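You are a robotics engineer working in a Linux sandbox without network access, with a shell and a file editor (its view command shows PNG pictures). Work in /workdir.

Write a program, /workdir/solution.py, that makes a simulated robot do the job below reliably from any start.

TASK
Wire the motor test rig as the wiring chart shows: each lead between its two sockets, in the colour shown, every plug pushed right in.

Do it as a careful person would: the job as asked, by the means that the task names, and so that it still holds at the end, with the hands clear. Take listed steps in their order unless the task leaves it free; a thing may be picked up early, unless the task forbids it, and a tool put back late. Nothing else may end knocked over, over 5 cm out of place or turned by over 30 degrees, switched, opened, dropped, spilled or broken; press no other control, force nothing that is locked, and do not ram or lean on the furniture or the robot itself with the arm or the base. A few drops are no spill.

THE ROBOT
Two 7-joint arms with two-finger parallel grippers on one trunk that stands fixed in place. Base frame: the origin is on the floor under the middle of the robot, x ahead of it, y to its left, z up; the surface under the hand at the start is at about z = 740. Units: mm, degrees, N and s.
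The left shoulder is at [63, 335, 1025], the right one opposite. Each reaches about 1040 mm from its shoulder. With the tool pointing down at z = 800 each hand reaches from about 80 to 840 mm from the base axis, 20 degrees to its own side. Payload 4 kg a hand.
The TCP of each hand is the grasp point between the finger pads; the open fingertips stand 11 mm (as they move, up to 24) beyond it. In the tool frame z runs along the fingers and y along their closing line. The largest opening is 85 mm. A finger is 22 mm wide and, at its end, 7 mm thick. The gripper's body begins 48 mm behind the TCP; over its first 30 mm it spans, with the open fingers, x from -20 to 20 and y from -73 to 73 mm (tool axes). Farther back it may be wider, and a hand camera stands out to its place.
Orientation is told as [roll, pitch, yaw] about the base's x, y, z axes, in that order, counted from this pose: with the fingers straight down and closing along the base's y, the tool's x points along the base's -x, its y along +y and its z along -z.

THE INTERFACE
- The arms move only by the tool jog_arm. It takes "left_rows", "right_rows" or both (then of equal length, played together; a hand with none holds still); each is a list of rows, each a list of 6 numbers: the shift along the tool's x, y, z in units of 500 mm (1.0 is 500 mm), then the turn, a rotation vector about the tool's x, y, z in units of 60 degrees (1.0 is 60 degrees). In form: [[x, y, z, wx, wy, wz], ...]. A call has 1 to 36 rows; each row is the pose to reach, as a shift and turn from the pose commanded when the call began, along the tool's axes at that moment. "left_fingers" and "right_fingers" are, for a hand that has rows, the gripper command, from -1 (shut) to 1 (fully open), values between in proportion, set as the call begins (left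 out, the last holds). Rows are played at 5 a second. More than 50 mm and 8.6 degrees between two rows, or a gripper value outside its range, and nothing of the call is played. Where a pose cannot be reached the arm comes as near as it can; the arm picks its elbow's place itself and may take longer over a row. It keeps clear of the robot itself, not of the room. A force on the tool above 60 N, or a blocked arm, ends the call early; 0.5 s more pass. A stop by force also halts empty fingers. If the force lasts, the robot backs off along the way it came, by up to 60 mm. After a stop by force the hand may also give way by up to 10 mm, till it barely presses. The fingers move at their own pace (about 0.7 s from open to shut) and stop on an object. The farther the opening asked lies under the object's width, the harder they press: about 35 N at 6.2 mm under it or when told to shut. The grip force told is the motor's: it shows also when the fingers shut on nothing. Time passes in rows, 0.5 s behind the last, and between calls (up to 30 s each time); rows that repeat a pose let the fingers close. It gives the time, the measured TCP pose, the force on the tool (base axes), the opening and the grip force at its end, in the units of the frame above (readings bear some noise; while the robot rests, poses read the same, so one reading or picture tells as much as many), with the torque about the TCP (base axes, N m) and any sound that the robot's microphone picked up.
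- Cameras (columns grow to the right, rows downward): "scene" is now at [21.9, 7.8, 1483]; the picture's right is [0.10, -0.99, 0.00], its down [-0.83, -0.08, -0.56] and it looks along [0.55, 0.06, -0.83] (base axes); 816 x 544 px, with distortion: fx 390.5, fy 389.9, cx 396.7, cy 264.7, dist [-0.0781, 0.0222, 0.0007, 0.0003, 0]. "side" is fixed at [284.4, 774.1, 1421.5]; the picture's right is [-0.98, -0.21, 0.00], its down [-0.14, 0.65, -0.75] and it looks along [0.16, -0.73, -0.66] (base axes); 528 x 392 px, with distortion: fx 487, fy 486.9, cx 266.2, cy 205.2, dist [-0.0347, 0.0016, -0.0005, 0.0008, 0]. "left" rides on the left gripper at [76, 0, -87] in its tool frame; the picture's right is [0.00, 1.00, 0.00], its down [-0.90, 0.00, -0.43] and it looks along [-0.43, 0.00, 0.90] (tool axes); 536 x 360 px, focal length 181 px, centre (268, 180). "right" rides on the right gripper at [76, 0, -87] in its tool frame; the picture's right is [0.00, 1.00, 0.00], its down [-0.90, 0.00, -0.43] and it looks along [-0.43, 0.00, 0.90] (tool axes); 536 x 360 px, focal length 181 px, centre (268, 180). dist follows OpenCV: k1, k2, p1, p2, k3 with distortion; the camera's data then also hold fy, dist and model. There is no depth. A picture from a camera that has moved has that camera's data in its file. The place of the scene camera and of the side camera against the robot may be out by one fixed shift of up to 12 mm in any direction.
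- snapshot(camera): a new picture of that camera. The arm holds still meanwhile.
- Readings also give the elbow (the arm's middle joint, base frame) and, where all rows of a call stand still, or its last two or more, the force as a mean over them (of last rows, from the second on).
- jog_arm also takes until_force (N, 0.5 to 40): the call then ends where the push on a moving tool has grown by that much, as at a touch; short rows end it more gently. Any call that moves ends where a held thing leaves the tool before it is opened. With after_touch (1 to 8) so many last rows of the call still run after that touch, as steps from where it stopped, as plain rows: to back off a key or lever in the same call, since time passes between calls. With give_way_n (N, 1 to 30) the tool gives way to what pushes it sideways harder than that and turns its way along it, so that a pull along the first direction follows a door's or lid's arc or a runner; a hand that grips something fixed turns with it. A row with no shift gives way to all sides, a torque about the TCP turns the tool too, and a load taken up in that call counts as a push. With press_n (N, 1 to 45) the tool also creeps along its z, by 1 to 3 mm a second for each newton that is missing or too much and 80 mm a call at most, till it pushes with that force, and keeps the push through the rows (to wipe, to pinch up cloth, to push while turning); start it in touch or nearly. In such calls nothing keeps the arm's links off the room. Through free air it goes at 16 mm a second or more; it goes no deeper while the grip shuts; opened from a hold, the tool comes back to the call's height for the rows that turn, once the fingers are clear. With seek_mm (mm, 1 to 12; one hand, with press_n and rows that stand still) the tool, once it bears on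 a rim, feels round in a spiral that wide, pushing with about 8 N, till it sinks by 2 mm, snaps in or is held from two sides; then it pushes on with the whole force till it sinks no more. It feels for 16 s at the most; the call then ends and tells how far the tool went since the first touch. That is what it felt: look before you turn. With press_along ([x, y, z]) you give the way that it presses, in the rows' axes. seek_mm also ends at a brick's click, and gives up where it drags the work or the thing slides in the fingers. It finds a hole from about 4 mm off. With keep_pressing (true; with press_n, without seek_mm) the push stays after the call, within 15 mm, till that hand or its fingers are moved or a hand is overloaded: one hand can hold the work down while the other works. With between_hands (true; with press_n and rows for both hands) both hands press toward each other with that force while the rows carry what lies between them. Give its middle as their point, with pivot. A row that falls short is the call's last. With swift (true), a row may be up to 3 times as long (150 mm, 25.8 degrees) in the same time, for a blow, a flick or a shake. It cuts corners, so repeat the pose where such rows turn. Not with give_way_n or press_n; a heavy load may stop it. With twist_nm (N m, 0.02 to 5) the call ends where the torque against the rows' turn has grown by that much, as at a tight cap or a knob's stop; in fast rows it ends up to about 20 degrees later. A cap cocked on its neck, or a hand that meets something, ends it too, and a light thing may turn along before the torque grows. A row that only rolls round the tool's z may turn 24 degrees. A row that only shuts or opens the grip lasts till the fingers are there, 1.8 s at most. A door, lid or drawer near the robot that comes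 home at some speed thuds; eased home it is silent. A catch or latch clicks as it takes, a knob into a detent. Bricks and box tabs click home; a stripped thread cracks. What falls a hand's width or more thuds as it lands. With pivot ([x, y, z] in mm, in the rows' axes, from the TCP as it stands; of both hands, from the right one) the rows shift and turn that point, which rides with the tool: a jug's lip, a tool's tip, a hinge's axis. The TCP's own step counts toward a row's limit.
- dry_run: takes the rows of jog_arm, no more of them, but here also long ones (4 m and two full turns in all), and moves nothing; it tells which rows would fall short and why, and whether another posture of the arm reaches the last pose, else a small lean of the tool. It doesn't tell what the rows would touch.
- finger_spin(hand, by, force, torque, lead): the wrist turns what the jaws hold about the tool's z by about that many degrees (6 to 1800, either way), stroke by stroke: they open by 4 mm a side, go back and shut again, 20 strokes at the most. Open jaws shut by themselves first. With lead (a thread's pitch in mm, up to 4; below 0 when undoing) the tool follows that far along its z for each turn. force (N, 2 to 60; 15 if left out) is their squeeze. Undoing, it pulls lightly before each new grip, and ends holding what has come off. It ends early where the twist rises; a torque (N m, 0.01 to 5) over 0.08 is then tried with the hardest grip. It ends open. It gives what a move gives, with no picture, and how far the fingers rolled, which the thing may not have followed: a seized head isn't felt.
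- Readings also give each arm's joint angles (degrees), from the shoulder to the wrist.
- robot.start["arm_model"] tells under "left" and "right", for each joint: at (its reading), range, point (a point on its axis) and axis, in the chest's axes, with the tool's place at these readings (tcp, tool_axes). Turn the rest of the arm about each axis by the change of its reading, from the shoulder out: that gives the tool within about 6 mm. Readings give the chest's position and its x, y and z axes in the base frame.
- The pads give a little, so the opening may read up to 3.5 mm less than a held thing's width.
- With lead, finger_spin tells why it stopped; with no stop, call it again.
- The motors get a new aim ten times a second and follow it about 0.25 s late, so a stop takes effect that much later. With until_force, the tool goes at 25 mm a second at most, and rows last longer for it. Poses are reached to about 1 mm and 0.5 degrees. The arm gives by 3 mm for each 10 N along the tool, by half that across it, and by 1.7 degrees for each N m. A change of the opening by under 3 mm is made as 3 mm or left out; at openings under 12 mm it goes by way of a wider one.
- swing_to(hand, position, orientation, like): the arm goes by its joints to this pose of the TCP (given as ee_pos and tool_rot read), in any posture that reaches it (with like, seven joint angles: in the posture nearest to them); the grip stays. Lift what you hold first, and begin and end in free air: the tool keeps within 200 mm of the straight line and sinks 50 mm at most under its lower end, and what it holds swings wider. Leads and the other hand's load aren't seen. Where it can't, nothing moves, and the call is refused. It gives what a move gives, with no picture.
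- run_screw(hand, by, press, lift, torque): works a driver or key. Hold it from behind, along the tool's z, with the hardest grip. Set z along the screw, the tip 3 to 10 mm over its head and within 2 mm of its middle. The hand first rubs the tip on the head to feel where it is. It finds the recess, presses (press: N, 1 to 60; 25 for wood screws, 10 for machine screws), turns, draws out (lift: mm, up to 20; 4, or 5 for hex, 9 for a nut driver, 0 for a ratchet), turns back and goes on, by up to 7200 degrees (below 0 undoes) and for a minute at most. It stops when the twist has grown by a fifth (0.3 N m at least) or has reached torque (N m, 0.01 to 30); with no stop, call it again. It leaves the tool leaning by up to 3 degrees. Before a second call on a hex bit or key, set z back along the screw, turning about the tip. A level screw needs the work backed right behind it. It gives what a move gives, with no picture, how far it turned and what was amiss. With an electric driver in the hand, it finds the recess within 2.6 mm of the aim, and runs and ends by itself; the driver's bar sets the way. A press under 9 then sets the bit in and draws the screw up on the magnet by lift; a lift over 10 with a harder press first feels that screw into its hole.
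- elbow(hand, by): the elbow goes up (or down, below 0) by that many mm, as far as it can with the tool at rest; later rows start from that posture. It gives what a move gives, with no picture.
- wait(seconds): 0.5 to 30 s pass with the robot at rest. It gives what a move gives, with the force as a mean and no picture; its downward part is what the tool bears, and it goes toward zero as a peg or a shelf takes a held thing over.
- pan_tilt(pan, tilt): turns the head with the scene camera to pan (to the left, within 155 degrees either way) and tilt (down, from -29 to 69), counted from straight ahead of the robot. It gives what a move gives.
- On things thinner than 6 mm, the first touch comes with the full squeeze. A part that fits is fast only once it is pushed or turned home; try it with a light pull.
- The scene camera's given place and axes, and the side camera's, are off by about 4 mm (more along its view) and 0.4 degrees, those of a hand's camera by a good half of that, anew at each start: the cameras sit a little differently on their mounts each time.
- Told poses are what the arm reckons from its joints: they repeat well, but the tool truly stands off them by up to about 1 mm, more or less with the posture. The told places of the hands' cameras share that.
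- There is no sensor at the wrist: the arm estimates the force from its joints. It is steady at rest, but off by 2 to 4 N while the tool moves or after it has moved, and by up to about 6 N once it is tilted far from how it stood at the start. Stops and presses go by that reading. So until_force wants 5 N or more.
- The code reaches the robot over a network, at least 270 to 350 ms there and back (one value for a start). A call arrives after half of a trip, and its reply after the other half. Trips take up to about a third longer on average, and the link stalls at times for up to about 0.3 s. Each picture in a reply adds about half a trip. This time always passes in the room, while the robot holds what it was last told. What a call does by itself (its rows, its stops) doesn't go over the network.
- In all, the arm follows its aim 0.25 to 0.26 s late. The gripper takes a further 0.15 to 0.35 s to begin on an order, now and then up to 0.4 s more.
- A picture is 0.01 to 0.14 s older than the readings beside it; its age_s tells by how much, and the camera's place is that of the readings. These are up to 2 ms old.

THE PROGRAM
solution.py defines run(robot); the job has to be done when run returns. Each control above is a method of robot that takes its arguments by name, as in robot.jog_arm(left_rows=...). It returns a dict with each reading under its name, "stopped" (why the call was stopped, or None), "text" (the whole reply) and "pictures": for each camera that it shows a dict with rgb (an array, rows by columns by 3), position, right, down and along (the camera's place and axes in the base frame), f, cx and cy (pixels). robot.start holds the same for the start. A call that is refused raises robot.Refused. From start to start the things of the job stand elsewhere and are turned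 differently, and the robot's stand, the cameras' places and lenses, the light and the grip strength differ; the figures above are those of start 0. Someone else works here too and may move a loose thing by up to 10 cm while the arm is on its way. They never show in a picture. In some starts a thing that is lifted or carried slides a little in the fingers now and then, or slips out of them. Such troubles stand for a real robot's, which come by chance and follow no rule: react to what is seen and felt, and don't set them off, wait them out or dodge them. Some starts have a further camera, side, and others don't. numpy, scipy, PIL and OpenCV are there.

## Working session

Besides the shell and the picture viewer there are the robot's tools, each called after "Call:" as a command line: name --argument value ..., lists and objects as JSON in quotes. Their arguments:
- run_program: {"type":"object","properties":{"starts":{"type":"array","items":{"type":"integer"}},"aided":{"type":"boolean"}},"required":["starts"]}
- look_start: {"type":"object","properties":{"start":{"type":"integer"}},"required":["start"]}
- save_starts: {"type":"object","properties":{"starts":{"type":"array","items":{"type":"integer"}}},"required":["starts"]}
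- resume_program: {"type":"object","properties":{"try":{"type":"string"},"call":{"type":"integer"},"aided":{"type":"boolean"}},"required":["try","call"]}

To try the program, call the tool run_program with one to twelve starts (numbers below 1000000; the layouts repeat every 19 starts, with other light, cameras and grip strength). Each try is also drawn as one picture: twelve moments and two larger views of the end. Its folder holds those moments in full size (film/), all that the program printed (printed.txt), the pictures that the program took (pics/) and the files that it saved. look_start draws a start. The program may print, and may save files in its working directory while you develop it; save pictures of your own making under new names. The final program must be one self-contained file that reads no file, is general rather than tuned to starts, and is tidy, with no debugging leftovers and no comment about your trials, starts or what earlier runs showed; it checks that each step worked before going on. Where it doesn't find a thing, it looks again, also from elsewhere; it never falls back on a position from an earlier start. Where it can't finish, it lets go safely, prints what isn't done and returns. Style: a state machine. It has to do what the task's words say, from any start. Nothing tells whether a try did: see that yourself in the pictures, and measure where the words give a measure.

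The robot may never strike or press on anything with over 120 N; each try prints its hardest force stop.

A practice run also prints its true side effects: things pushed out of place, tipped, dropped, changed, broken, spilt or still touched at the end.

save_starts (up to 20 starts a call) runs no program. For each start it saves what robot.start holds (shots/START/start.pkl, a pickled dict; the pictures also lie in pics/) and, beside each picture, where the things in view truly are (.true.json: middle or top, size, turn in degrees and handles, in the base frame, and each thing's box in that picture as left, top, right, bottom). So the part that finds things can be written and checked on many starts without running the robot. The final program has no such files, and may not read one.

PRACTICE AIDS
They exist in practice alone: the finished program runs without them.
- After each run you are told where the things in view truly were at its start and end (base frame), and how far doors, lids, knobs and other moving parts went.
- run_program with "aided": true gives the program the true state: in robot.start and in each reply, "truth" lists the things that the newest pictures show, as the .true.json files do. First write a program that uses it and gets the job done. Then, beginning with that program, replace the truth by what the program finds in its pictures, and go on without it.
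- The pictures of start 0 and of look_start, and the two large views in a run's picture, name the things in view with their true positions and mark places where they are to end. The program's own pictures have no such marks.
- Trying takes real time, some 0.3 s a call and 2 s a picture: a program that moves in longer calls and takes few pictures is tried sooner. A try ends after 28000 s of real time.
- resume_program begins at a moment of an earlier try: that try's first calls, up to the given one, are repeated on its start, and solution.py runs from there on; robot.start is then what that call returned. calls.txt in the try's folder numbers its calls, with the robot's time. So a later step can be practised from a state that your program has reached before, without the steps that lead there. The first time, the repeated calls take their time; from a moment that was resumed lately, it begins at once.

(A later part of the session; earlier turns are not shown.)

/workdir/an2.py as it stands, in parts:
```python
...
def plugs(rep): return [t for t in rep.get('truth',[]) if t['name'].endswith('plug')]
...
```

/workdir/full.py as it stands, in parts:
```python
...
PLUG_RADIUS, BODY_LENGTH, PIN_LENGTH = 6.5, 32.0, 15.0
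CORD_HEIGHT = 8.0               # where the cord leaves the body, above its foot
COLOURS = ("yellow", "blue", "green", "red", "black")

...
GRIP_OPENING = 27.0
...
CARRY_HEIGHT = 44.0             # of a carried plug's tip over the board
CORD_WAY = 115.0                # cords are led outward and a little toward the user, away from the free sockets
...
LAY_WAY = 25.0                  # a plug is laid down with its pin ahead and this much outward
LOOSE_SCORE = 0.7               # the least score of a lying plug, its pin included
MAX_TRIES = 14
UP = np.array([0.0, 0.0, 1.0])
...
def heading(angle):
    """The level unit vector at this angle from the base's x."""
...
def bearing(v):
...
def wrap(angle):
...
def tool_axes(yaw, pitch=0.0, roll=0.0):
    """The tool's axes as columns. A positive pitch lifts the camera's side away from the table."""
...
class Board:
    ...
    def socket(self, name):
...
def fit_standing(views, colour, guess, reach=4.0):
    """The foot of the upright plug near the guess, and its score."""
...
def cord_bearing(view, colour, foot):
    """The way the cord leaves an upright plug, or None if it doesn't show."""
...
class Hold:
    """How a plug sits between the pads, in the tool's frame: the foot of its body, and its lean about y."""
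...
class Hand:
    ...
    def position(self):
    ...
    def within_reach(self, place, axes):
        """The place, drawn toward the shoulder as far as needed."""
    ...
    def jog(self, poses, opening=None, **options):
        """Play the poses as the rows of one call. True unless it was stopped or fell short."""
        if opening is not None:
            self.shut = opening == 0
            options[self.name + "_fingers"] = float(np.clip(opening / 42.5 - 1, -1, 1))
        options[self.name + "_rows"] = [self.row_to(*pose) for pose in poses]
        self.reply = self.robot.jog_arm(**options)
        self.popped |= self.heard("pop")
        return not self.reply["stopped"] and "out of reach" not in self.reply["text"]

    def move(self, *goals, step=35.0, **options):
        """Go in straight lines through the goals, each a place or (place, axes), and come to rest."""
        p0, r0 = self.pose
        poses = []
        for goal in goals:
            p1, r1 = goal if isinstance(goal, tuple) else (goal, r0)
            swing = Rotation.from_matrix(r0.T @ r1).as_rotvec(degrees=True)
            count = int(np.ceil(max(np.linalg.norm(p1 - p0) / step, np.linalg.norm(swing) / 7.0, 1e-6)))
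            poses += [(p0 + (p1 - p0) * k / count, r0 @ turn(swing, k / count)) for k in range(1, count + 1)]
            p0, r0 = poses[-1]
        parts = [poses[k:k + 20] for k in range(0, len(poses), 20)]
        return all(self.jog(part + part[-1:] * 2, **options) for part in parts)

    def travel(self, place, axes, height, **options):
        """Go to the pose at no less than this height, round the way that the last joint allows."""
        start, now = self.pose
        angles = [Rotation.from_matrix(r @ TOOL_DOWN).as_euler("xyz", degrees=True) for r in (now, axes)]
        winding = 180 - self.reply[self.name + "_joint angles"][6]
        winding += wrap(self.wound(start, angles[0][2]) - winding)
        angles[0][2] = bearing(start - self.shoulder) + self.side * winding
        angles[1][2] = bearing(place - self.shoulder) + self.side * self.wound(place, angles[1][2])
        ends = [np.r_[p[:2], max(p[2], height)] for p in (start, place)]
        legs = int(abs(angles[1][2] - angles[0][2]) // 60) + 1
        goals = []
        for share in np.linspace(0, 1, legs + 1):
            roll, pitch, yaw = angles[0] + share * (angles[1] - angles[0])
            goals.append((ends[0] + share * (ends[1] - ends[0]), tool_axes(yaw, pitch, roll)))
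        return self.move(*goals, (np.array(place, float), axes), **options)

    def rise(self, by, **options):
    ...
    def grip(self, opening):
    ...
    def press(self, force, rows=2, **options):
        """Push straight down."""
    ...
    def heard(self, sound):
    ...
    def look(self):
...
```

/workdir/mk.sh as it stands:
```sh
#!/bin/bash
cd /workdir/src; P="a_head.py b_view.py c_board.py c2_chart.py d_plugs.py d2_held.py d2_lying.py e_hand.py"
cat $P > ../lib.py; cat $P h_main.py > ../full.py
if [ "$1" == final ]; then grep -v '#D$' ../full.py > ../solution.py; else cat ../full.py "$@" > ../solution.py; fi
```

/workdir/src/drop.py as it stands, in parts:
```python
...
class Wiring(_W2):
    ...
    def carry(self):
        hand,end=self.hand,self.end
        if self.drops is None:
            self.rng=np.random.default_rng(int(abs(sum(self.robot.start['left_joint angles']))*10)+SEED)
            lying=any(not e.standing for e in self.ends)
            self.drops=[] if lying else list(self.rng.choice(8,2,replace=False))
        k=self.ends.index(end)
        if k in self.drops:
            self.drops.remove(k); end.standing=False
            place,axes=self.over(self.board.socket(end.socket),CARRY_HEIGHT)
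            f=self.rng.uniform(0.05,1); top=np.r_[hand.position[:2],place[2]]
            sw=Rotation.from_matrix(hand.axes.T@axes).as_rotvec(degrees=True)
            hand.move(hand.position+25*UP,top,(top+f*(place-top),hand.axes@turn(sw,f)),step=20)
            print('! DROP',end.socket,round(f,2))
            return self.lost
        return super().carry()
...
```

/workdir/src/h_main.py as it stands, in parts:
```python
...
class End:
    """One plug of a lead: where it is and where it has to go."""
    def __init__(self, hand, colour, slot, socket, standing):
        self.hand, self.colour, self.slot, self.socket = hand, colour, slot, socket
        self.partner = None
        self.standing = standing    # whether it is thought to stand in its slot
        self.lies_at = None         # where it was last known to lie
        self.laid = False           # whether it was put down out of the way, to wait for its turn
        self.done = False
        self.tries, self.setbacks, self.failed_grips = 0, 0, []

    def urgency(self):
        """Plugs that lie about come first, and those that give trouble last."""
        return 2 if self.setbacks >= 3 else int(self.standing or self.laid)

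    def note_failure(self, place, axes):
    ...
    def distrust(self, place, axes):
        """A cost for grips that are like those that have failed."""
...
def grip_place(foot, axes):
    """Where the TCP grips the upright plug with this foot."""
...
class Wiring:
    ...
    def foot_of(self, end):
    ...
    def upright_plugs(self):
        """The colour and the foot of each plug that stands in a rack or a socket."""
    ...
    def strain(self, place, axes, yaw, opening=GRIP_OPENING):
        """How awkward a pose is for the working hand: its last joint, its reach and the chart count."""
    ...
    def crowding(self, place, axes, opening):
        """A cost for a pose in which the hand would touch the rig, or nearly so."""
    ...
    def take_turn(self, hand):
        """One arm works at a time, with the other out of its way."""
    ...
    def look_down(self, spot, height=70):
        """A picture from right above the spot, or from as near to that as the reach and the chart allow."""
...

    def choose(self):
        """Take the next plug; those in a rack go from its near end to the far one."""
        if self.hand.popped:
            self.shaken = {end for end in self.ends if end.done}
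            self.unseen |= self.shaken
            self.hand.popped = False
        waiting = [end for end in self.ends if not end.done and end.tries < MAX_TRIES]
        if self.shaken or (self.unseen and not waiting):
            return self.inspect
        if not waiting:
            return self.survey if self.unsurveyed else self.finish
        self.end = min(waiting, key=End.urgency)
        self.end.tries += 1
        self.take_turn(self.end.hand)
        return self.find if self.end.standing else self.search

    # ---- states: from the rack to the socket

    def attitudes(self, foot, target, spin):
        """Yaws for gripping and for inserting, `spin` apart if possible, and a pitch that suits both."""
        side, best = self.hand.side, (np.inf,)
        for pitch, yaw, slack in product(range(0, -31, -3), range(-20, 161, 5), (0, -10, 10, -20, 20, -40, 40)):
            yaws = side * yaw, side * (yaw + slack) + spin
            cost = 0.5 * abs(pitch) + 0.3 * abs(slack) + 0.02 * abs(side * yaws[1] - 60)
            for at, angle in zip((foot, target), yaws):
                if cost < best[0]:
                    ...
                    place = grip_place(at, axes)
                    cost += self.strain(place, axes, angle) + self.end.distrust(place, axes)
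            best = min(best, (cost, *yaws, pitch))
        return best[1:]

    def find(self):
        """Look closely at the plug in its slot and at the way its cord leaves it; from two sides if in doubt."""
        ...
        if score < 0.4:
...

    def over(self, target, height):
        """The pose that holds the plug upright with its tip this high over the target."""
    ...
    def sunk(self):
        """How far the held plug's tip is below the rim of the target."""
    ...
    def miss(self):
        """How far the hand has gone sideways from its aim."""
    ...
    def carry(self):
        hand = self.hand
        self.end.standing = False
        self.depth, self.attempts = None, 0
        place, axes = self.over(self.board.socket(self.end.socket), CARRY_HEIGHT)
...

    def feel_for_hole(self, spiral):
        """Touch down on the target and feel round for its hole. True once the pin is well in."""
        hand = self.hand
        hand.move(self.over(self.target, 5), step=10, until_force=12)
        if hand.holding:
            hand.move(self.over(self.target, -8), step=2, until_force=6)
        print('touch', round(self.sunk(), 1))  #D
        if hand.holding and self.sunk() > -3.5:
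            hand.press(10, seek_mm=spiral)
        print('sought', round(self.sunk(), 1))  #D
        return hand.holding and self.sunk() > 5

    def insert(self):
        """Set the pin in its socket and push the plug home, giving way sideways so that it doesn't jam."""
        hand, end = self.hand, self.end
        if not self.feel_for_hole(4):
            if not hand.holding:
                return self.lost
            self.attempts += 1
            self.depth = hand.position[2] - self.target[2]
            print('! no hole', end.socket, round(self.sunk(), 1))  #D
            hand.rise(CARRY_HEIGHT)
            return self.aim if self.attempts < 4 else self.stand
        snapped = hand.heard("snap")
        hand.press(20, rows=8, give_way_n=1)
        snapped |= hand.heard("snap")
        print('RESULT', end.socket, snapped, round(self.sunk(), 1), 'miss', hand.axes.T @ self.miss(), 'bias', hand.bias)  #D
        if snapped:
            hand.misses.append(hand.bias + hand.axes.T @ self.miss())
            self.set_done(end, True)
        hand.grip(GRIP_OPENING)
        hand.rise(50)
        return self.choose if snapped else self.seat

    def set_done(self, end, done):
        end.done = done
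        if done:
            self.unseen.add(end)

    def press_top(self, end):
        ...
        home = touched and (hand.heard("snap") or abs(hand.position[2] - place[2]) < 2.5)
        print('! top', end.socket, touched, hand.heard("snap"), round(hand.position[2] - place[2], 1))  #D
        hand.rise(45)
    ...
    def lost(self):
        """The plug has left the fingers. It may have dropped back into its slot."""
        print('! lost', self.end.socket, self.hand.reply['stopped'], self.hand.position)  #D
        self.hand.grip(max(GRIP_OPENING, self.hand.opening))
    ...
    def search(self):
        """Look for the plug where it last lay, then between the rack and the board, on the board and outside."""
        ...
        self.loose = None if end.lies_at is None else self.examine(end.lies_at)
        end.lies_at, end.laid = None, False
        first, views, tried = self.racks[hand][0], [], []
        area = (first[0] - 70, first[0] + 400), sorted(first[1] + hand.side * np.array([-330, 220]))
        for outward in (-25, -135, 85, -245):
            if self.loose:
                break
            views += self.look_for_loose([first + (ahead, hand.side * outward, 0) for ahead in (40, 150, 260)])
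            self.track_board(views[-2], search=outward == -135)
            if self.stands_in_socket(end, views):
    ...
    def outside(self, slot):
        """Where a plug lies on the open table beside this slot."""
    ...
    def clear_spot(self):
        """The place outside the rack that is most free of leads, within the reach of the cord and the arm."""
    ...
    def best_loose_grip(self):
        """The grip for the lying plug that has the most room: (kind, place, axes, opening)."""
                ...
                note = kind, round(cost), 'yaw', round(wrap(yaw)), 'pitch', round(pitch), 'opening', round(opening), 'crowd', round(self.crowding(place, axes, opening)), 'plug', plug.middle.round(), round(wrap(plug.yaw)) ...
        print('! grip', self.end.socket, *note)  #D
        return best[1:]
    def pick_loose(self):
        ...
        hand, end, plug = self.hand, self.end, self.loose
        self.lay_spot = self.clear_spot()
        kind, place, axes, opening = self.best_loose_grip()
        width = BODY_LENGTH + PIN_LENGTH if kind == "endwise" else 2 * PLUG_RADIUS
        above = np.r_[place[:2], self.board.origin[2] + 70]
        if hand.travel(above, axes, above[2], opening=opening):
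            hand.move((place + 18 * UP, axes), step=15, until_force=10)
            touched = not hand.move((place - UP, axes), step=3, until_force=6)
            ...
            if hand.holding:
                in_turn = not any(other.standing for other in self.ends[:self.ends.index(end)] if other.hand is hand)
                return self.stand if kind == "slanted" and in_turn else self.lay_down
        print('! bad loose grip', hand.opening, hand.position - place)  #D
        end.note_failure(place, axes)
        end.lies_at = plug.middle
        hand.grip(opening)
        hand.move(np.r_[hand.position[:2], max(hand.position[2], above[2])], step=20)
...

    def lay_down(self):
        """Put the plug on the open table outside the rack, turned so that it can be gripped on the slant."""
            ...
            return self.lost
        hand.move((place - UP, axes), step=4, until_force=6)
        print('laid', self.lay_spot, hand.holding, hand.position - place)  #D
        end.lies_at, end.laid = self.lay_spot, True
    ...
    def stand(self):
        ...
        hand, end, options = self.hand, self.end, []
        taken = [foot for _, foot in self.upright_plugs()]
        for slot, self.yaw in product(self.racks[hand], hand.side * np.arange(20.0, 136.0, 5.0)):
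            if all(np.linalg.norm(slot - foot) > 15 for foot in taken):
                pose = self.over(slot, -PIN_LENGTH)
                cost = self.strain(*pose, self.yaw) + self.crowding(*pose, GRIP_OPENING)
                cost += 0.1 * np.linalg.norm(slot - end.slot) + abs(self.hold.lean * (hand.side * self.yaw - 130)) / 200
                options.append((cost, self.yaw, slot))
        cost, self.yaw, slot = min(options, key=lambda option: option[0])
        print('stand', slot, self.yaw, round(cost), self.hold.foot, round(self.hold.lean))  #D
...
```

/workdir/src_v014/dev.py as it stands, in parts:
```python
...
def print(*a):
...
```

View /workdir/v/a.png

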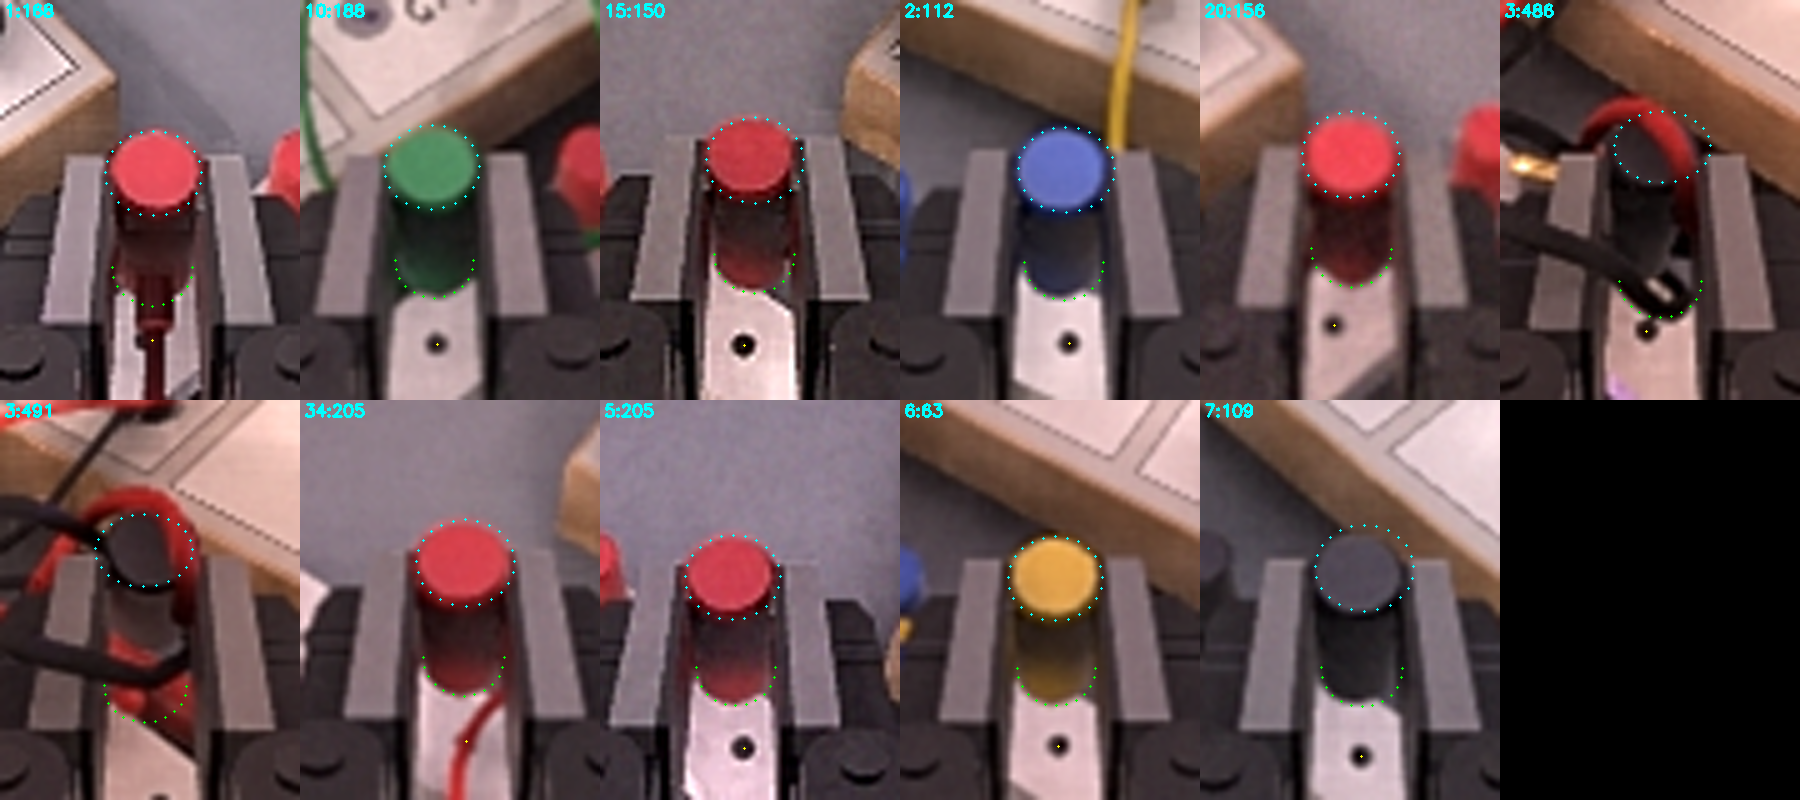

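```bash
cd /workdir && cat > st.py <<'E'
import re,sys,glob,numpy as np
for pre in sys.argv[1:]:
    R=[]
    for f in sorted(glob.glob(f'runs/{pre}*/log.txt')):
        t=open(f).read()
        for blk in t.split('===== insert')[1:]:
            blk=blk.split('=====')[0]
            m=re.search(r'RESULT (.*) (True|False) (\S+) miss \[(.*?)\]',blk)
            if not m: continue
            touch=float(re.search(r'touch (\S+)',blk).group(1)); sought=float(re.search(r'sought (\S+)',blk).group(1))
            w=re.search(r'went : \[(.*?)\]',blk); w=np.array(w.group(1).split(','),float) if w else np.zeros(3)
            ts=[float(x) for x in re.findall(r'#\d+ (\S+) [lr] ',blk)]
            R.append((m.group(2)=='True',touch,sought,np.hypot(*w[:2]),np.hypot(*np.array(m.group(4).split(),float)[:2]),ts[2]-ts[1],float(m.group(3))))
    R=np.array(R); print(pre,len(R),'no snap',int((R[:,0]==0).sum()),'touch pct',np.percentile(R[:,1],[5,25,50,75,95]),'miss',np.percentile(R[:,4],[50,90,99]).round(1),'home',np.median(R[R[:,0]==1,6]))
    for lo,hi in ((-9,1),(1,3),(3,4.5),(4.5,9)):
        s=R[(R[:,1]>=lo)&(R[:,1]<hi)]
        if len(s): print('  touch',lo,hi,len(s),'nosnap',int((s[:,0]==0).sum()),'went>1.2',int((s[:,3]>1.2).sum()),'nosnap&went',int(((s[:,3]>1.2)&(s[:,0]==0)).sum()),'long',int((s[:,5]>6).sum()))
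E
python3 st.py 010 011 014 015
```

```text
010 185 no snap 2 touch pct [2.4 5.1 5.4 5.7 5.9] miss [0.6 1.2 2.5] home 16.5
  touch 1 3 24 nosnap 1 went>1.2 3 nosnap&went 1 long 1
  touch 3 4.5 6 nosnap 1 went>1.2 2 nosnap&went 1 long 4
  touch 4.5 9 155 nosnap 0 went>1.2 26 nosnap&went 0 long 49
011 187 no snap 3 touch pct [2.2  5.   5.4  5.6  5.97] miss [0.7 1.4 2.1] home 16.4
  touch 1 3 34 nosnap 1 went>1.2 8 nosnap&went 0 long 5
  touch 3 4.5 6 nosnap 0 went>1.2 2 nosnap&went 0 long 4
  touch 4.5 9 147 nosnap 2 went>1.2 32 nosnap&went 2 long 62
014 29 no snap 0 touch pct [2.14 5.   5.4  5.6  5.96] miss [0.7 1.3 3.4] home 16.3
  touch -9 1 1 nosnap 0 went>1.2 1 nosnap&went 0 long 1
  touch 1 3 4 nosnap 0 went>1.2 0 nosnap&went 0 long 0
  touch 3 4.5 1 nosnap 0 went>1.2 0 nosnap&went 0 long 0
  touch 4.5 9 23 nosnap 0 went>1.2 3 nosnap&went 0 long 8
015 73 no snap 6 touch pct [1.56 4.3  4.8  4.9  5.4 ] miss [0.8 1.5 2.2] home 15.5
  touch 1 3 9 nosnap 2 went>1.2 3 nosnap&went 1 long 3
  touch 3 4.5 14 nosnap 0 went>1.2 4 nosnap&went 0 long 12
  touch 4.5 9 50 nosnap 4 went>1.2 19 nosnap&went 4 long 29
```

```bash
cd /workdir && python3 - <<'E'
def sub(f,a,b):
    s=open('src/'+f).read(); assert s.count(a)==1,(f,a,s.count(a)); open('src/'+f,'w').write(s.replace(a,b))
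def between(f,a,b,new):
    s=open('src/'+f).read(); i=s.index(a); j=s.index(b,i); open('src/'+f,'w').write(s[:i]+new+s[j:])
M='h_main.py'
sub('a_head.py','COLOURS = (','CORD_LENGTH = 390.0\nCOLOURS = (')
sub('a_head.py','LOOSE_SCORE =','HAUL_PITCH = -50.0              # of a hand that holds a lead high up\nLOOSE_SCORE =')
# hand
sub('e_hand.py','''True unless it was stopped or fell short."""''','''True unless it was stopped."""''')
sub('e_hand.py','''        return not self.reply["stopped"] and "out of reach" not in self.reply["text"]
''','''        return not self.reply["stopped"]
''')
sub('e_hand.py','''and come to rest."""''','''and come to rest. True if there."""''')
sub('e_hand.py','''        return all(self.jog(part + part[-1:] * 2, **options) for part in parts)
''','''        return all(self.jog(part + part[-1:] * 2, **options) for part in parts) and np.linalg.norm(self.position - p0) < 6
''')
sub('e_hand.py','''            goals.append((ends[0] + share * (ends[1] - ends[0]), tool_axes(yaw, pitch, roll)))
''','''            on_way, attitude = ends[0] + share * (ends[1] - ends[0]), tool_axes(yaw, pitch, roll)
            goals.append((self.within_reach(on_way, attitude) if 0 < share < 1 else on_way, attitude))
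''')
sub(M,'''        self.tries, self.setbacks, self.failed_grips = 0, 0, []
''','''        self.tries = self.setbacks = self.hauls = 0
        self.failed_grips = []
''')
sub(M,'''    def urgency(self):''','''    def can_be_hauled(self):
        return self.hauls < 3 and (self.partner.done or self.partner.standing)

    def urgency(self):''')
sub(M,'''    def choose(self):''','''    def next_end(self):
        """The plug whose turn it is. Those in a rack go from its near end to the far one."""
        return min((end for end in self.ends if not end.done and end.tries < MAX_TRIES), key=End.urgency, default=None)

    def choose(self):''')
between(M,'        """Take the next plug; those','    # ---- states: from the rack','''        if self.hand.popped:
            self.shaken = {end for end in self.ends if end.done}
            self.unseen |= self.shaken
            self.hand.popped = False
        self.end = self.next_end()
        if self.shaken or (self.unseen and not self.end):
            return self.inspect
        if not self.end:
            return self.survey if self.unsurveyed else self.finish
        self.end.tries += 1
        self.take_turn(self.end.hand)
        return self.find if self.end.standing else self.search

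''')
sub(M,'self.strain(place, axes, angle) + self.end.distrust(place, axes)','self.strain(place, axes, angle) + (self.end.distrust(place, axes) if self.end else 0)')
between(M,'    def find(self):','    def over(self','''    def sight_upright(self):
        """Look closely at the upright plug, from two sides if in doubt: its foot and its cord's bearing, or Nones."""
        hand, end = self.hand, self.end
        guess = self.foot_of(end)
        others = [self.look_down(guess - (50, 0, 0))] if end.tries > 1 else []
        yaw, _, pitch = self.attitudes(guess, self.board.socket(end.socket), 0)
        axes = tool_axes(yaw, pitch)
        hand.travel(grip_place(guess, axes) + 45 * UP + 15 * heading(yaw), axes, self.board.origin[2] + 75,
                    opening=GRIP_OPENING)
        view = hand.look()
        foot, score = fit_standing([view], end.colour, guess)
        score = min([score] + [fit_standing([other], end.colour, foot, 1.0)[1] for other in others])
        print('plug', foot, foot - guess, round(score, 2), 'cord', cord_bearing(view, end.colour, foot))  #D
        return (foot, cord_bearing(view, end.colour, foot)) if score > 0.4 else (None, None)

    def grip_upright(self, foot, target, spin):
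        """Grip the upright plug so that it can be turned by `spin` and set in the target. True if it is held."""
        hand, end = self.hand, self.end
        yaw, self.yaw, pitch = self.attitudes(foot, target, spin)
        axes = tool_axes(yaw, pitch)
        place = grip_place(foot, axes)
        if hand.move((place + 28 * UP, axes)) and hand.move((place, axes), step=12):
            hand.grip(0)
            if 11.0 < hand.opening < 13.6:
                self.hold = Hold(hand.axes.T @ (foot - hand.position) * (1, 0, 1), -pitch)
                self.lay_spot = self.outside(end.slot)
                self.lay_pose = self.lay_spot + 40 * UP, axes
                end.standing = end.done = False
                return True
        print('! bad grip', end.socket, hand.opening)  #D
        end.note_failure(place, axes)
        hand.grip(GRIP_OPENING)
        hand.rise(45)
        return False

    def find(self):
        """Find the plug in its slot, and how to turn it so that its cord will lie clear of the other plugs."""
        hand, end = self.hand, self.end
        foot, cord = self.sight_upright()
        if foot is None:
            end.standing = False
            return self.search
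        end.slot = foot
        way = np.clip(hand.side * bearing(foot - self.board.socket(end.socket)), CORD_WAY + hand.side * self.board.yaw, 150)
        self.spin = np.clip(wrap(hand.side * way - (hand.side * 90 if cord is None else cord)), -110, 110)
        return self.pick

    def pick(self):
        held = self.grip_upright(self.end.slot, self.board.socket(self.end.socket), self.spin)
        return self.carry if held else self.choose

''')
sub(M,'''        self.end.standing = False
        self.depth, self.attempts = None, 0''','''        self.depth, self.attempts = None, 0''')
between(M,'    def feel_for_hole','    def set_done','''    def feel_for_hole(self, spiral):
        """Touch down on the target, and feel round for its hole if need be. True once the pin is well in."""
        hand = self.hand
        hand.move(self.over(self.target, 5), step=10, until_force=12)
        if hand.holding:
            hand.move(self.over(self.target, -7.5), step=2, until_force=6)
        print('touch', round(self.sunk(), 1))  #D
        if hand.holding and self.sunk() > 3.5:
            hand.press(10, rows=4, give_way_n=1)
            print('direct', round(self.sunk(), 1))  #D
        if hand.holding and -3.5 < self.sunk() < 7:
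            hand.press(10, seek_mm=spiral)
        print('sought', round(self.sunk(), 1))  #D
        return hand.holding and 6.5 < self.sunk() < PIN_LENGTH + 6

    def insert(self):
        """Set the pin in its socket and push the plug home, giving way sideways so that it doesn't jam."""
        hand, end = self.hand, self.end
        if not self.feel_for_hole(4):
            if not hand.holding:
                return self.lost
            self.attempts += 1
            self.depth = hand.position[2] - self.target[2]
            print('! no hole', end.socket, round(self.sunk(), 1))  #D
            hand.rise(CARRY_HEIGHT)
            return self.aim if self.attempts < 4 else self.stand
        snapped = hand.heard("snap")
        hand.press(20, rows=8, give_way_n=1)
        snapped |= hand.heard("snap")
        print('RESULT', end.socket, snapped, round(self.sunk(), 1), 'miss', hand.axes.T @ self.miss(), 'bias', hand.bias)  #D
        if snapped:
            hand.misses.append(hand.bias + hand.axes.T @ self.miss())
            self.set_done(end, True)
        hand.grip(GRIP_OPENING)
        hand.rise(50)
        return self.choose if snapped else self.seat

''')
sub(M,'''        end.lies_at, end.laid = None, False
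        first, views, tried = self.racks[hand][0], [], []
''','''        first, views, tried = self.racks[hand][0], [], []
''')
sub(M,'for outward in (-25, -135, 85, -245):','for outward in (85, -25, 170, -135) if end.laid else (-25, -135, 85, -245):')
sub(M,'''sorted(first[1] + hand.side * np.array([-330, 220]))''','''sorted(first[1] + hand.side * np.array([-330, 260]))''')
sub(M,'''        if self.loose:
            return self.pick_loose
        print('! not found', end.socket)  #D
''','''        end.lies_at, end.laid = self.loose and self.loose.middle, False
        if self.loose:
            return self.pick_loose
        print('! not found', end.socket)  #D
        if end.can_be_hauled():
            return self.haul
''')
sub(M,'''        self.lay_spot = self.clear_spot()
        kind, place, axes, opening = self.best_loose_grip()
''','''        kind, place, axes, opening = self.best_loose_grip()
        if end.can_be_hauled() and (self.crowding(place, axes, opening) > 40 or end.setbacks >= 2):
            return self.haul
        self.lay_spot = self.clear_spot()
''')
sub(M,'''                in_turn = not any(other.standing for other in self.ends[:self.ends.index(end)] if other.hand is hand)
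                return self.stand if kind == "slanted" and in_turn else self.lay_down
''','''                end.laid, end.setbacks = True, 0
                return self.stand if kind == "slanted" and self.next_end() in (end, None) else self.lay_down
''')
sub(M,'''        end.lies_at = plug.middle
''','')
sub(M,'''    def lay_down(self):''','''    def haul(self):
        """Fetch a plug out of a tight or unknown place by its lead.

        Its partner is lifted until the plug hangs free, so that it can be let down outside the rack, and put back.
        """
        hand, end, partner = self.hand, self.end, self.end.partner
        spot = self.clear_spot()
        source = (end.slot + self.board.socket(end.socket)) / 2 if end.lies_at is None else end.lies_at
        put_back = self.carry if partner.done else self.stand
        end.hauls, self.end = end.hauls + 1, partner
        foot, _ = self.sight_upright()
        if foot is None or not self.grip_upright(foot, foot, 0):
            return self.choose
        self.unseen.discard(partner)
        hand.rise(24, step=3)
        hand.popped = False
        low, high = self.board.table + CORD_LENGTH * np.array([0.55, 1.35])
        axes = tool_axes(bearing(source - hand.shoulder) + hand.side * 40, HAUL_PITCH)
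        hand.move(hand.position + 70 * UP, (np.r_[source[:2], low], axes), step=20)
        lifted = hand.holding and hand.move(np.r_[source[:2], high], step=10, until_force=8)
        print('! haul', end.socket, partner.socket, lifted, hand.position.round(), spot.round())  #D
        self.robot.snapshot(camera='scene')  #D
        if hand.holding and not hand.reply["stopped"]:
            hand.move(np.r_[spot[:2], high], np.r_[spot[:2], self.board.table + 0.85 * CORD_LENGTH], step=8)
            self.robot.snapshot(camera='scene')  #D
            end.lies_at, end.laid, end.setbacks = spot, True, 0
        if hand.holding:
            hand.move(self.over(foot, 75), step=15)
        self.robot.snapshot(camera='scene')  #D
        return put_back if hand.holding else self.lost

    def lay_down(self):''')
sub(M,'''        hand.move((place - UP, axes), step=4, until_force=6)
''','''        hand.move((place - 3 * UP, axes), step=4, until_force=6)
''')
between(M,'        taken = [foot for _, foot in self.upright_plugs()]','        cost, self.yaw, slot = min','''        taken = [foot for _, foot in self.upright_plugs()]
        liked = hand.side * 130 if self.hold.slanted else self.yaw
        for slot, self.yaw in product(self.racks[hand], liked + hand.side * np.arange(-60, 6, 5)):
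            if all(np.linalg.norm(slot - foot) > 15 for foot in taken):
                pose = self.over(slot, -PIN_LENGTH)
                cost = self.strain(*pose, self.yaw) + self.crowding(*pose, GRIP_OPENING)
                options.append((cost + 0.1 * np.linalg.norm(slot - end.slot) + 0.3 * abs(self.yaw - liked), self.yaw, slot))
''')
sub(M,"print('! grip', self.end.socket, *note)","print('grip', self.end.socket, *note)")
sub(M,"        self.lay_spot = self.clear_spot()\n","        print('!', end.socket, kind)  #D\n        self.lay_spot = self.clear_spot()\n")
sub(M,"print('! bad loose grip', hand.opening, hand.position - place)","print('! bad loose grip', hand.opening, round(hand.position[2] - place[2]))")
sub(M,"print('! lost', self.end.socket, self.hand.reply['stopped'], self.hand.position)","print('! lost', self.end.socket)")
sub(M,"print('! top', end.socket, touched, hand.heard(\"snap\"), round(hand.position[2] - place[2], 1))","print('! top', end.socket, home, round(hand.position[2] - place[2], 1))")
sub('drop.py',"self.drops.remove(k); end.standing=False","self.drops.remove(k)")
sub('drop.py',"print('! DROP'","print('DROP'")
E
./mk.sh short.py drop.py dev.py; python3 -c "import solution"; python3 -m pyflakes full.py 2>&1 | head
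```

```text
python3.13: No module named pyflakes
```

Call:
run_program --starts '[15,34,2,3,5,6,7,10]' --aided true

```text
start 15: the program ran to its end; ended at 452 s after 210 calls; force stops 0; side effects: none; picture: runs/016_start15/film.png
truly, at the start (base frame, mm): yellow lead middle [446.0, 233.0, 748.0]; yellow plug middle [426.0, 130.0, 766.0], turned 90.0 degrees; yellow plug middle [466.0, 130.0, 766.0], turned 90.0 degrees; blue lead middle [526.0, 232.0, 748.0]; blue plug middle [506.0, 130.0, 766.0], turned 90.0 degrees; blue plug middle [546.0, 130.0, 766.0], turned 90.0 degrees; black lead middle [606.0, 233.0, 748.0]; black plug middle [586.0, 130.0, 766.0], turned 90.0 degrees; black plug middle [626.0, 130.0, 766.0], turned 90.0 degrees; red lead middle [642.0, 193.0, 755.0]; red plug middle [660.0, 105.0, 746.0], turned -120.0 degrees; red plug middle [706.0, 130.0, 766.0], turned 90.0 degrees; yellow lead middle [446.0, -323.0, 748.0]; yellow plug middle [426.0, -220.0, 766.0], turned -90.0 degrees; yellow plug middle [466.0, -220.0, 766.0], turned -90.0 degrees; blue lead middle [526.0, -323.0, 748.0]
truly, at the end (base frame, mm): yellow lead middle [443.0, 128.0, 759.0]; yellow plug middle [469.0, 41.0, 782.0], turned 116.0 degrees; yellow plug middle [521.0, 41.0, 783.0], turned 122.0 degrees; blue lead middle [461.0, 96.0, 774.0]; blue plug middle [469.0, -3.0, 783.0], turned 116.0 degrees; blue plug middle [521.0, -3.0, 783.0], turned 115.0 degrees; black lead middle [534.0, 106.0, 769.0]; black plug middle [569.0, -2.0, 783.0], turned 117.0 degrees; black plug middle [613.0, 42.0, 783.0], turned 115.0 degrees; red lead middle [650.0, 43.0, 782.0]; red plug middle [613.0, -2.0, 783.0], turned 120.0 degrees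; red plug middle [614.0, -52.0, 783.0], turned 119.0 degrees; yellow lead middle [446.0, -323.0, 748.0]; yellow plug middle [426.0, -220.0, 766.0], turned -90.0 degrees; yellow plug middle [466.0, -220.0, 766.0], turned -90.0 degrees; blue lead middle [526.0, -323.0, 748.0]
! haul BATTERY + IN True [ 666.  101. 1267.] [706. 235. 747.]
! stood IN [ 0.6  -0.08 -0.  ] 15.2
! BATTERY + slanted
! stood BATTERY + [ 0.27  0.38 -0.  ] 14.8
Not done: no plug is home in OUT, SIG, V+, PWM, B+, B-, MOTOR 2 +, MOTOR 2 -

start 34: the program ran to its end; ended at 481 s after 213 calls; force stops 0; side effects: none; picture: runs/016_start34/film.png
truly, at the start (base frame, mm): yellow lead middle [446.0, 233.0, 748.0]; yellow plug middle [426.0, 130.0, 766.0], turned 90.0 degrees; yellow plug middle [466.0, 130.0, 766.0], turned 90.0 degrees; blue lead middle [526.0, 233.0, 748.0]; blue plug middle [506.0, 130.0, 766.0], turned 90.0 degrees; blue plug middle [546.0, 130.0, 766.0], turned 90.0 degrees; black lead middle [606.0, 233.0, 748.0]; black plug middle [586.0, 130.0, 766.0], turned 90.0 degrees; black plug middle [626.0, 130.0, 766.0], turned 90.0 degrees; red lead middle [642.0, 193.0, 755.0]; red plug middle [660.0, 106.0, 746.0], turned -120.0 degrees; red plug middle [706.0, 130.0, 766.0], turned 90.0 degrees; yellow lead middle [446.0, -322.0, 748.0]; yellow plug middle [426.0, -220.0, 766.0], turned -90.0 degrees; yellow plug middle [466.0, -220.0, 766.0], turned -90.0 degrees; blue lead middle [526.0, -323.0, 748.0]
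truly, at the end (base frame, mm): yellow lead middle [456.0, 135.0, 764.0]; yellow plug middle [469.0, 41.0, 782.0], turned 116.0 degrees; yellow plug middle [521.0, 41.0, 783.0], turned 125.0 degrees; blue lead middle [459.0, 95.0, 769.0]; blue plug middle [469.0, -3.0, 783.0], turned 117.0 degrees; blue plug middle [521.0, -3.0, 783.0], turned 117.0 degrees; black lead middle [532.0, 105.0, 769.0]; black plug middle [569.0, -2.0, 783.0], turned 116.0 degrees; black plug middle [613.0, 42.0, 783.0], turned 119.0 degrees; red lead middle [654.0, 41.0, 780.0]; red plug middle [613.0, -2.0, 783.0], turned 113.0 degrees; red plug middle [614.0, -52.0, 783.0], turned 112.0 degrees; yellow lead middle [446.0, -322.0, 748.0]; yellow plug middle [426.0, -220.0, 766.0], turned -90.0 degrees; yellow plug middle [466.0, -220.0, 766.0], turned -90.0 degrees; blue lead middle [526.0, -323.0, 748.0]
! haul BATTERY + IN True [ 667.  102. 1267.] [693. 253. 747.]
! stood IN [ 0.29 -0.2  -0.  ] 14.8
! BATTERY + slanted
! stood BATTERY + [-0.11  0.91 -0.  ] 13.6
! top IN True -0.1
Not done: no plug is home in OUT, SIG, V+, PWM, B+, B-, MOTOR 2 +, MOTOR 2 -

start 2: the program ran to its end; ended at 292 s after 151 calls; force stops 0; side effects: none; picture: runs/016_start2/film.png
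truly, at the start (base frame, mm): yellow lead middle [496.0, 183.0, 748.0]; yellow plug middle [476.0, 80.0, 766.0], turned 90.0 degrees; yellow plug middle [516.0, 80.0, 766.0], turned 90.0 degrees; blue lead middle [576.0, 183.0, 748.0]; blue plug middle [556.0, 80.0, 766.0], turned 90.0 degrees; blue plug middle [596.0, 80.0, 766.0], turned 90.0 degrees; black lead middle [656.0, 183.0, 748.0]; black plug middle [636.0, 80.0, 766.0], turned 90.0 degrees; black plug middle [676.0, 80.0, 766.0], turned 90.0 degrees; red lead middle [736.0, 183.0, 748.0]; red plug middle [716.0, 80.0, 766.0], turned 90.0 degrees; red plug middle [756.0, 80.0, 766.0], turned 90.0 degrees; yellow lead middle [496.0, -372.0, 748.0]; yellow plug middle [476.0, -270.0, 766.0], turned -90.0 degrees; yellow plug middle [516.0, -270.0, 766.0], turned -90.0 degrees; blue lead middle [576.0, -373.0, 748.0]
truly, at the end (base frame, mm): yellow lead middle [514.0, 94.0, 761.0]; yellow plug middle [520.0, -2.0, 783.0], turned 117.0 degrees; yellow plug middle [572.0, -3.0, 782.0], turned 123.0 degrees; blue lead middle [517.0, 53.0, 768.0]; blue plug middle [519.0, -46.0, 783.0], turned 115.0 degrees; blue plug middle [571.0, -47.0, 783.0], turned 113.0 degrees; black lead middle [582.0, 58.0, 769.0]; black plug middle [619.0, -48.0, 783.0], turned 113.0 degrees; black plug middle [664.0, -6.0, 783.0], turned 117.0 degrees; red lead middle [656.0, 22.0, 783.0]; red plug middle [663.0, -49.0, 783.0], turned 113.0 degrees; red plug middle [662.0, -99.0, 783.0], turned 123.0 degrees; yellow lead middle [496.0, -372.0, 748.0]; yellow plug middle [476.0, -270.0, 766.0], turned -90.0 degrees; yellow plug middle [516.0, -270.0, 766.0], turned -90.0 degrees; blue lead middle [576.0, -373.0, 748.0]
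! refused row 1 steps farther than a row can; nothing moved
! refused row 1 steps farther than a row can; nothing moved
Not done: no plug is home in OUT, SIG, V+, PWM, B+, B-, MOTOR 2 +, MOTOR 2 -

start 3: the program ran to its end; ended at 286 s after 145 calls; force stops 0; side effects: none; picture: runs/016_start3/film.png
truly, at the start (base frame, mm): yellow lead middle [446.0, 333.0, 748.0]; yellow plug middle [426.0, 230.0, 766.0], turned 90.0 degrees; yellow plug middle [466.0, 230.0, 766.0], turned 90.0 degrees; blue lead middle [526.0, 333.0, 748.0]; blue plug middle [506.0, 230.0, 766.0], turned 90.0 degrees; blue plug middle [546.0, 230.0, 766.0], turned 90.0 degrees; black lead middle [606.0, 333.0, 748.0]; black plug middle [586.0, 230.0, 766.0], turned 90.0 degrees; black plug middle [626.0, 230.0, 766.0], turned 90.0 degrees; red lead middle [686.0, 333.0, 748.0]; red plug middle [666.0, 230.0, 766.0], turned 90.0 degrees; red plug middle [706.0, 230.0, 766.0], turned 90.0 degrees; yellow lead middle [446.0, -222.0, 748.0]; yellow plug middle [426.0, -120.0, 766.0], turned -90.0 degrees; yellow plug middle [466.0, -120.0, 766.0], turned -90.0 degrees; blue lead middle [526.0, -223.0, 748.0]
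truly, at the end (base frame, mm): yellow lead middle [460.0, 218.0, 761.0]; yellow plug middle [508.0, 148.0, 783.0], turned 136.0 degrees; yellow plug middle [560.0, 151.0, 783.0], turned 138.0 degrees; blue lead middle [490.0, 200.0, 775.0]; blue plug middle [510.0, 104.0, 783.0], turned 117.0 degrees; blue plug middle [562.0, 107.0, 783.0], turned 115.0 degrees; black lead middle [569.0, 215.0, 768.0]; black plug middle [610.0, 109.0, 782.0], turned 118.0 degrees; black plug middle [652.0, 156.0, 783.0], turned 118.0 degrees; red lead middle [633.0, 183.0, 782.0]; red plug middle [654.0, 112.0, 783.0], turned 117.0 degrees; red plug middle [657.0, 62.0, 783.0], turned 119.0 degrees; yellow lead middle [446.0, -222.0, 748.0]; yellow plug middle [426.0, -120.0, 766.0], turned -90.0 degrees; yellow plug middle [466.0, -120.0, 766.0], turned -90.0 degrees; blue lead middle [526.0, -223.0, 748.0]
Not done: no plug is home in OUT, SIG, V+, PWM, B+, B-, MOTOR 2 +, MOTOR 2 -

start 5: the program ran to its end; ended at 286 s after 147 calls; force stops 0; side effects: none; picture: runs/016_start5/film.png
truly, at the start (base frame, mm): yellow lead middle [396.0, 383.0, 748.0]; yellow plug middle [376.0, 280.0, 766.0], turned 90.0 degrees; yellow plug middle [416.0, 280.0, 766.0], turned 90.0 degrees; blue lead middle [476.0, 382.0, 748.0]; blue plug middle [456.0, 280.0, 766.0], turned 90.0 degrees; blue plug middle [496.0, 280.0, 766.0], turned 90.0 degrees; black lead middle [556.0, 383.0, 748.0]; black plug middle [536.0, 280.0, 766.0], turned 90.0 degrees; black plug middle [576.0, 280.0, 766.0], turned 90.0 degrees; red lead middle [636.0, 383.0, 748.0]; red plug middle [616.0, 280.0, 766.0], turned 90.0 degrees; red plug middle [656.0, 280.0, 766.0], turned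 90.0 degrees; yellow lead middle [396.0, -173.0, 748.0]; yellow plug middle [376.0, -70.0, 766.0], turned -90.0 degrees; yellow plug middle [416.0, -70.0, 766.0], turned -90.0 degrees; blue lead middle [476.0, -173.0, 748.0]
truly, at the end (base frame, mm): yellow lead middle [383.0, 292.0, 758.0]; yellow plug middle [397.0, 197.0, 783.0], turned 120.0 degrees; yellow plug middle [449.0, 202.0, 783.0], turned 120.0 degrees; blue lead middle [389.0, 253.0, 773.0]; blue plug middle [402.0, 153.0, 783.0], turned 119.0 degrees; blue plug middle [453.0, 158.0, 783.0], turned 118.0 degrees; black lead middle [463.0, 274.0, 765.0]; black plug middle [501.0, 164.0, 783.0], turned 121.0 degrees; black plug middle [540.0, 212.0, 783.0], turned 120.0 degrees; red lead middle [532.0, 240.0, 783.0]; red plug middle [545.0, 168.0, 783.0], turned 120.0 degrees; red plug middle [550.0, 119.0, 782.0], turned 122.0 degrees; yellow lead middle [396.0, -173.0, 748.0]; yellow plug middle [376.0, -70.0, 766.0], turned -90.0 degrees; yellow plug middle [416.0, -70.0, 766.0], turned -90.0 degrees; blue lead middle [476.0, -173.0, 748.0]
Not done: no plug is home in OUT, SIG, V+, PWM, B+, B-, MOTOR 2 +, MOTOR 2 -

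start 6: the program ran to its end; ended at 273 s after 146 calls; force stops 0; side effects: none; picture: runs/016_start6/film.png
truly, at the start (base frame, mm): yellow lead middle [496.0, 283.0, 748.0]; yellow plug middle [476.0, 180.0, 766.0], turned 90.0 degrees; yellow plug middle [516.0, 180.0, 766.0], turned 90.0 degrees; blue lead middle [576.0, 283.0, 748.0]; blue plug middle [556.0, 180.0, 766.0], turned 90.0 degrees; blue plug middle [596.0, 180.0, 766.0], turned 90.0 degrees; black lead middle [656.0, 283.0, 748.0]; black plug middle [636.0, 180.0, 766.0], turned 90.0 degrees; black plug middle [676.0, 180.0, 766.0], turned 90.0 degrees; red lead middle [736.0, 283.0, 748.0]; red plug middle [716.0, 180.0, 766.0], turned 90.0 degrees; red plug middle [756.0, 180.0, 766.0], turned 90.0 degrees; yellow lead middle [496.0, -272.0, 748.0]; yellow plug middle [476.0, -170.0, 766.0], turned -90.0 degrees; yellow plug middle [516.0, -170.0, 766.0], turned -90.0 degrees; blue lead middle [576.0, -273.0, 748.0]
truly, at the end (base frame, mm): yellow lead middle [485.0, 190.0, 759.0]; yellow plug middle [510.0, 102.0, 782.0], turned 118.0 degrees; yellow plug middle [562.0, 105.0, 782.0], turned 123.0 degrees; blue lead middle [494.0, 153.0, 767.0]; blue plug middle [512.0, 58.0, 783.0], turned 117.0 degrees; blue plug middle [564.0, 61.0, 783.0], turned 119.0 degrees; black lead middle [576.0, 172.0, 767.0]; black plug middle [612.0, 63.0, 783.0], turned 118.0 degrees; black plug middle [654.0, 109.0, 783.0], turned 116.0 degrees; red lead middle [644.0, 137.0, 782.0]; red plug middle [656.0, 65.0, 782.0], turned 117.0 degrees; red plug middle [659.0, 15.0, 783.0], turned 116.0 degrees; yellow lead middle [496.0, -272.0, 748.0]; yellow plug middle [476.0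, -170.0, 766.0], turned -90.0 degrees; yellow plug middle [516.0, -170.0, 766.0], turned -90.0 degrees; blue lead middle [576.0, -273.0, 748.0]
Not done: no plug is home in OUT, SIG, V+, PWM, B+, B-, MOTOR 2 +, MOTOR 2 -

start 7: the program ran to its end; ended at 297 s after 147 calls; force stops 0; side effects: none; picture: runs/016_start7/film.png
truly, at the start (base frame, mm): yellow lead middle [496.0, 333.0, 748.0]; yellow plug middle [476.0, 230.0, 766.0], turned 90.0 degrees; yellow plug middle [516.0, 230.0, 766.0], turned 90.0 degrees; blue lead middle [576.0, 333.0, 748.0]; blue plug middle [556.0, 230.0, 766.0], turned 90.0 degrees; blue plug middle [596.0, 230.0, 766.0], turned 90.0 degrees; black lead middle [656.0, 333.0, 748.0]; black plug middle [636.0, 230.0, 766.0], turned 90.0 degrees; black plug middle [676.0, 230.0, 766.0], turned 90.0 degrees; red lead middle [736.0, 333.0, 748.0]; red plug middle [716.0, 230.0, 766.0], turned 90.0 degrees; red plug middle [756.0, 230.0, 766.0], turned 90.0 degrees; yellow lead middle [496.0, -222.0, 748.0]; yellow plug middle [476.0, -120.0, 766.0], turned -90.0 degrees; yellow plug middle [516.0, -120.0, 766.0], turned -90.0 degrees; blue lead middle [576.0, -223.0, 748.0]
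truly, at the end (base frame, mm): yellow lead middle [518.0, 247.0, 761.0]; yellow plug middle [548.0, 169.0, 783.0], turned 138.0 degrees; yellow plug middle [600.0, 164.0, 783.0], turned 153.0 degrees; blue lead middle [538.0, 222.0, 779.0]; blue plug middle [544.0, 125.0, 783.0], turned 111.0 degrees; blue plug middle [596.0, 120.0, 783.0], turned 110.0 degrees; black lead middle [618.0, 226.0, 768.0]; black plug middle [643.0, 115.0, 783.0], turned 111.0 degrees; black plug middle [691.0, 155.0, 783.0], turned 111.0 degrees; red lead middle [644.0, 178.0, 779.0]; red plug middle [687.0, 111.0, 782.0], turned 111.0 degrees; red plug middle [682.0, 61.0, 782.0], turned 128.0 degrees; yellow lead middle [496.0, -222.0, 748.0]; yellow plug middle [476.0, -120.0, 766.0], turned -90.0 degrees; yellow plug middle [516.0, -120.0, 766.0], turned -90.0 degrees; blue lead middle [576.0, -223.0, 748.0]
Not done: no plug is home in OUT, SIG, V+, PWM, B+, B-, MOTOR 2 +, MOTOR 2 -

start 10: the program ran to its end; ended at 277 s after 148 calls; force stops 0; side effects: none; picture: runs/016_start10/film.png
truly, at the start (base frame, mm): yellow lead middle [496.0, 283.0, 748.0]; yellow plug middle [476.0, 180.0, 766.0], turned 90.0 degrees; yellow plug middle [516.0, 180.0, 766.0], turned 90.0 degrees; blue lead middle [576.0, 283.0, 748.0]; blue plug middle [556.0, 180.0, 766.0], turned 90.0 degrees; blue plug middle [596.0, 180.0, 766.0], turned 90.0 degrees; black lead middle [656.0, 283.0, 748.0]; black plug middle [636.0, 180.0, 766.0], turned 90.0 degrees; black plug middle [676.0, 180.0, 766.0], turned 90.0 degrees; red lead middle [736.0, 283.0, 748.0]; red plug middle [716.0, 180.0, 766.0], turned 90.0 degrees; red plug middle [756.0, 180.0, 766.0], turned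 90.0 degrees; yellow lead middle [496.0, -272.0, 748.0]; yellow plug middle [476.0, -170.0, 766.0], turned -90.0 degrees; yellow plug middle [516.0, -170.0, 766.0], turned -90.0 degrees; blue lead middle [576.0, -273.0, 748.0]
truly, at the end (base frame, mm): yellow lead middle [496.0, 283.0, 748.0]; yellow plug middle [476.0, 180.0, 766.0], turned 90.0 degrees; yellow plug middle [516.0, 180.0, 766.0], turned 90.0 degrees; blue lead middle [576.0, 283.0, 748.0]; blue plug middle [556.0, 180.0, 766.0], turned 90.0 degrees; blue plug middle [596.0, 180.0, 766.0], turned 90.0 degrees; black lead middle [656.0, 283.0, 748.0]; black plug middle [636.0, 180.0, 766.0], turned 90.0 degrees; black plug middle [676.0, 180.0, 766.0], turned 90.0 degrees; red lead middle [736.0, 283.0, 748.0]; red plug middle [716.0, 180.0, 766.0], turned 90.0 degrees; red plug middle [756.0, 180.0, 766.0], turned 90.0 degrees; yellow lead middle [538.0, -158.0, 769.0]; yellow plug middle [566.0, -97.0, 783.0], turned -141.0 degrees; yellow plug middle [621.0, -56.0, 783.0], turned -133.0 degrees; blue lead middle [527.0, -155.0, 767.0]
! refused row 1 steps farther than a row can; nothing moved
Not done: no plug is home in BATTERY -, BATTERY +, IN, GND, A+, A-, MOTOR 1 +, MOTOR 1 -
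```

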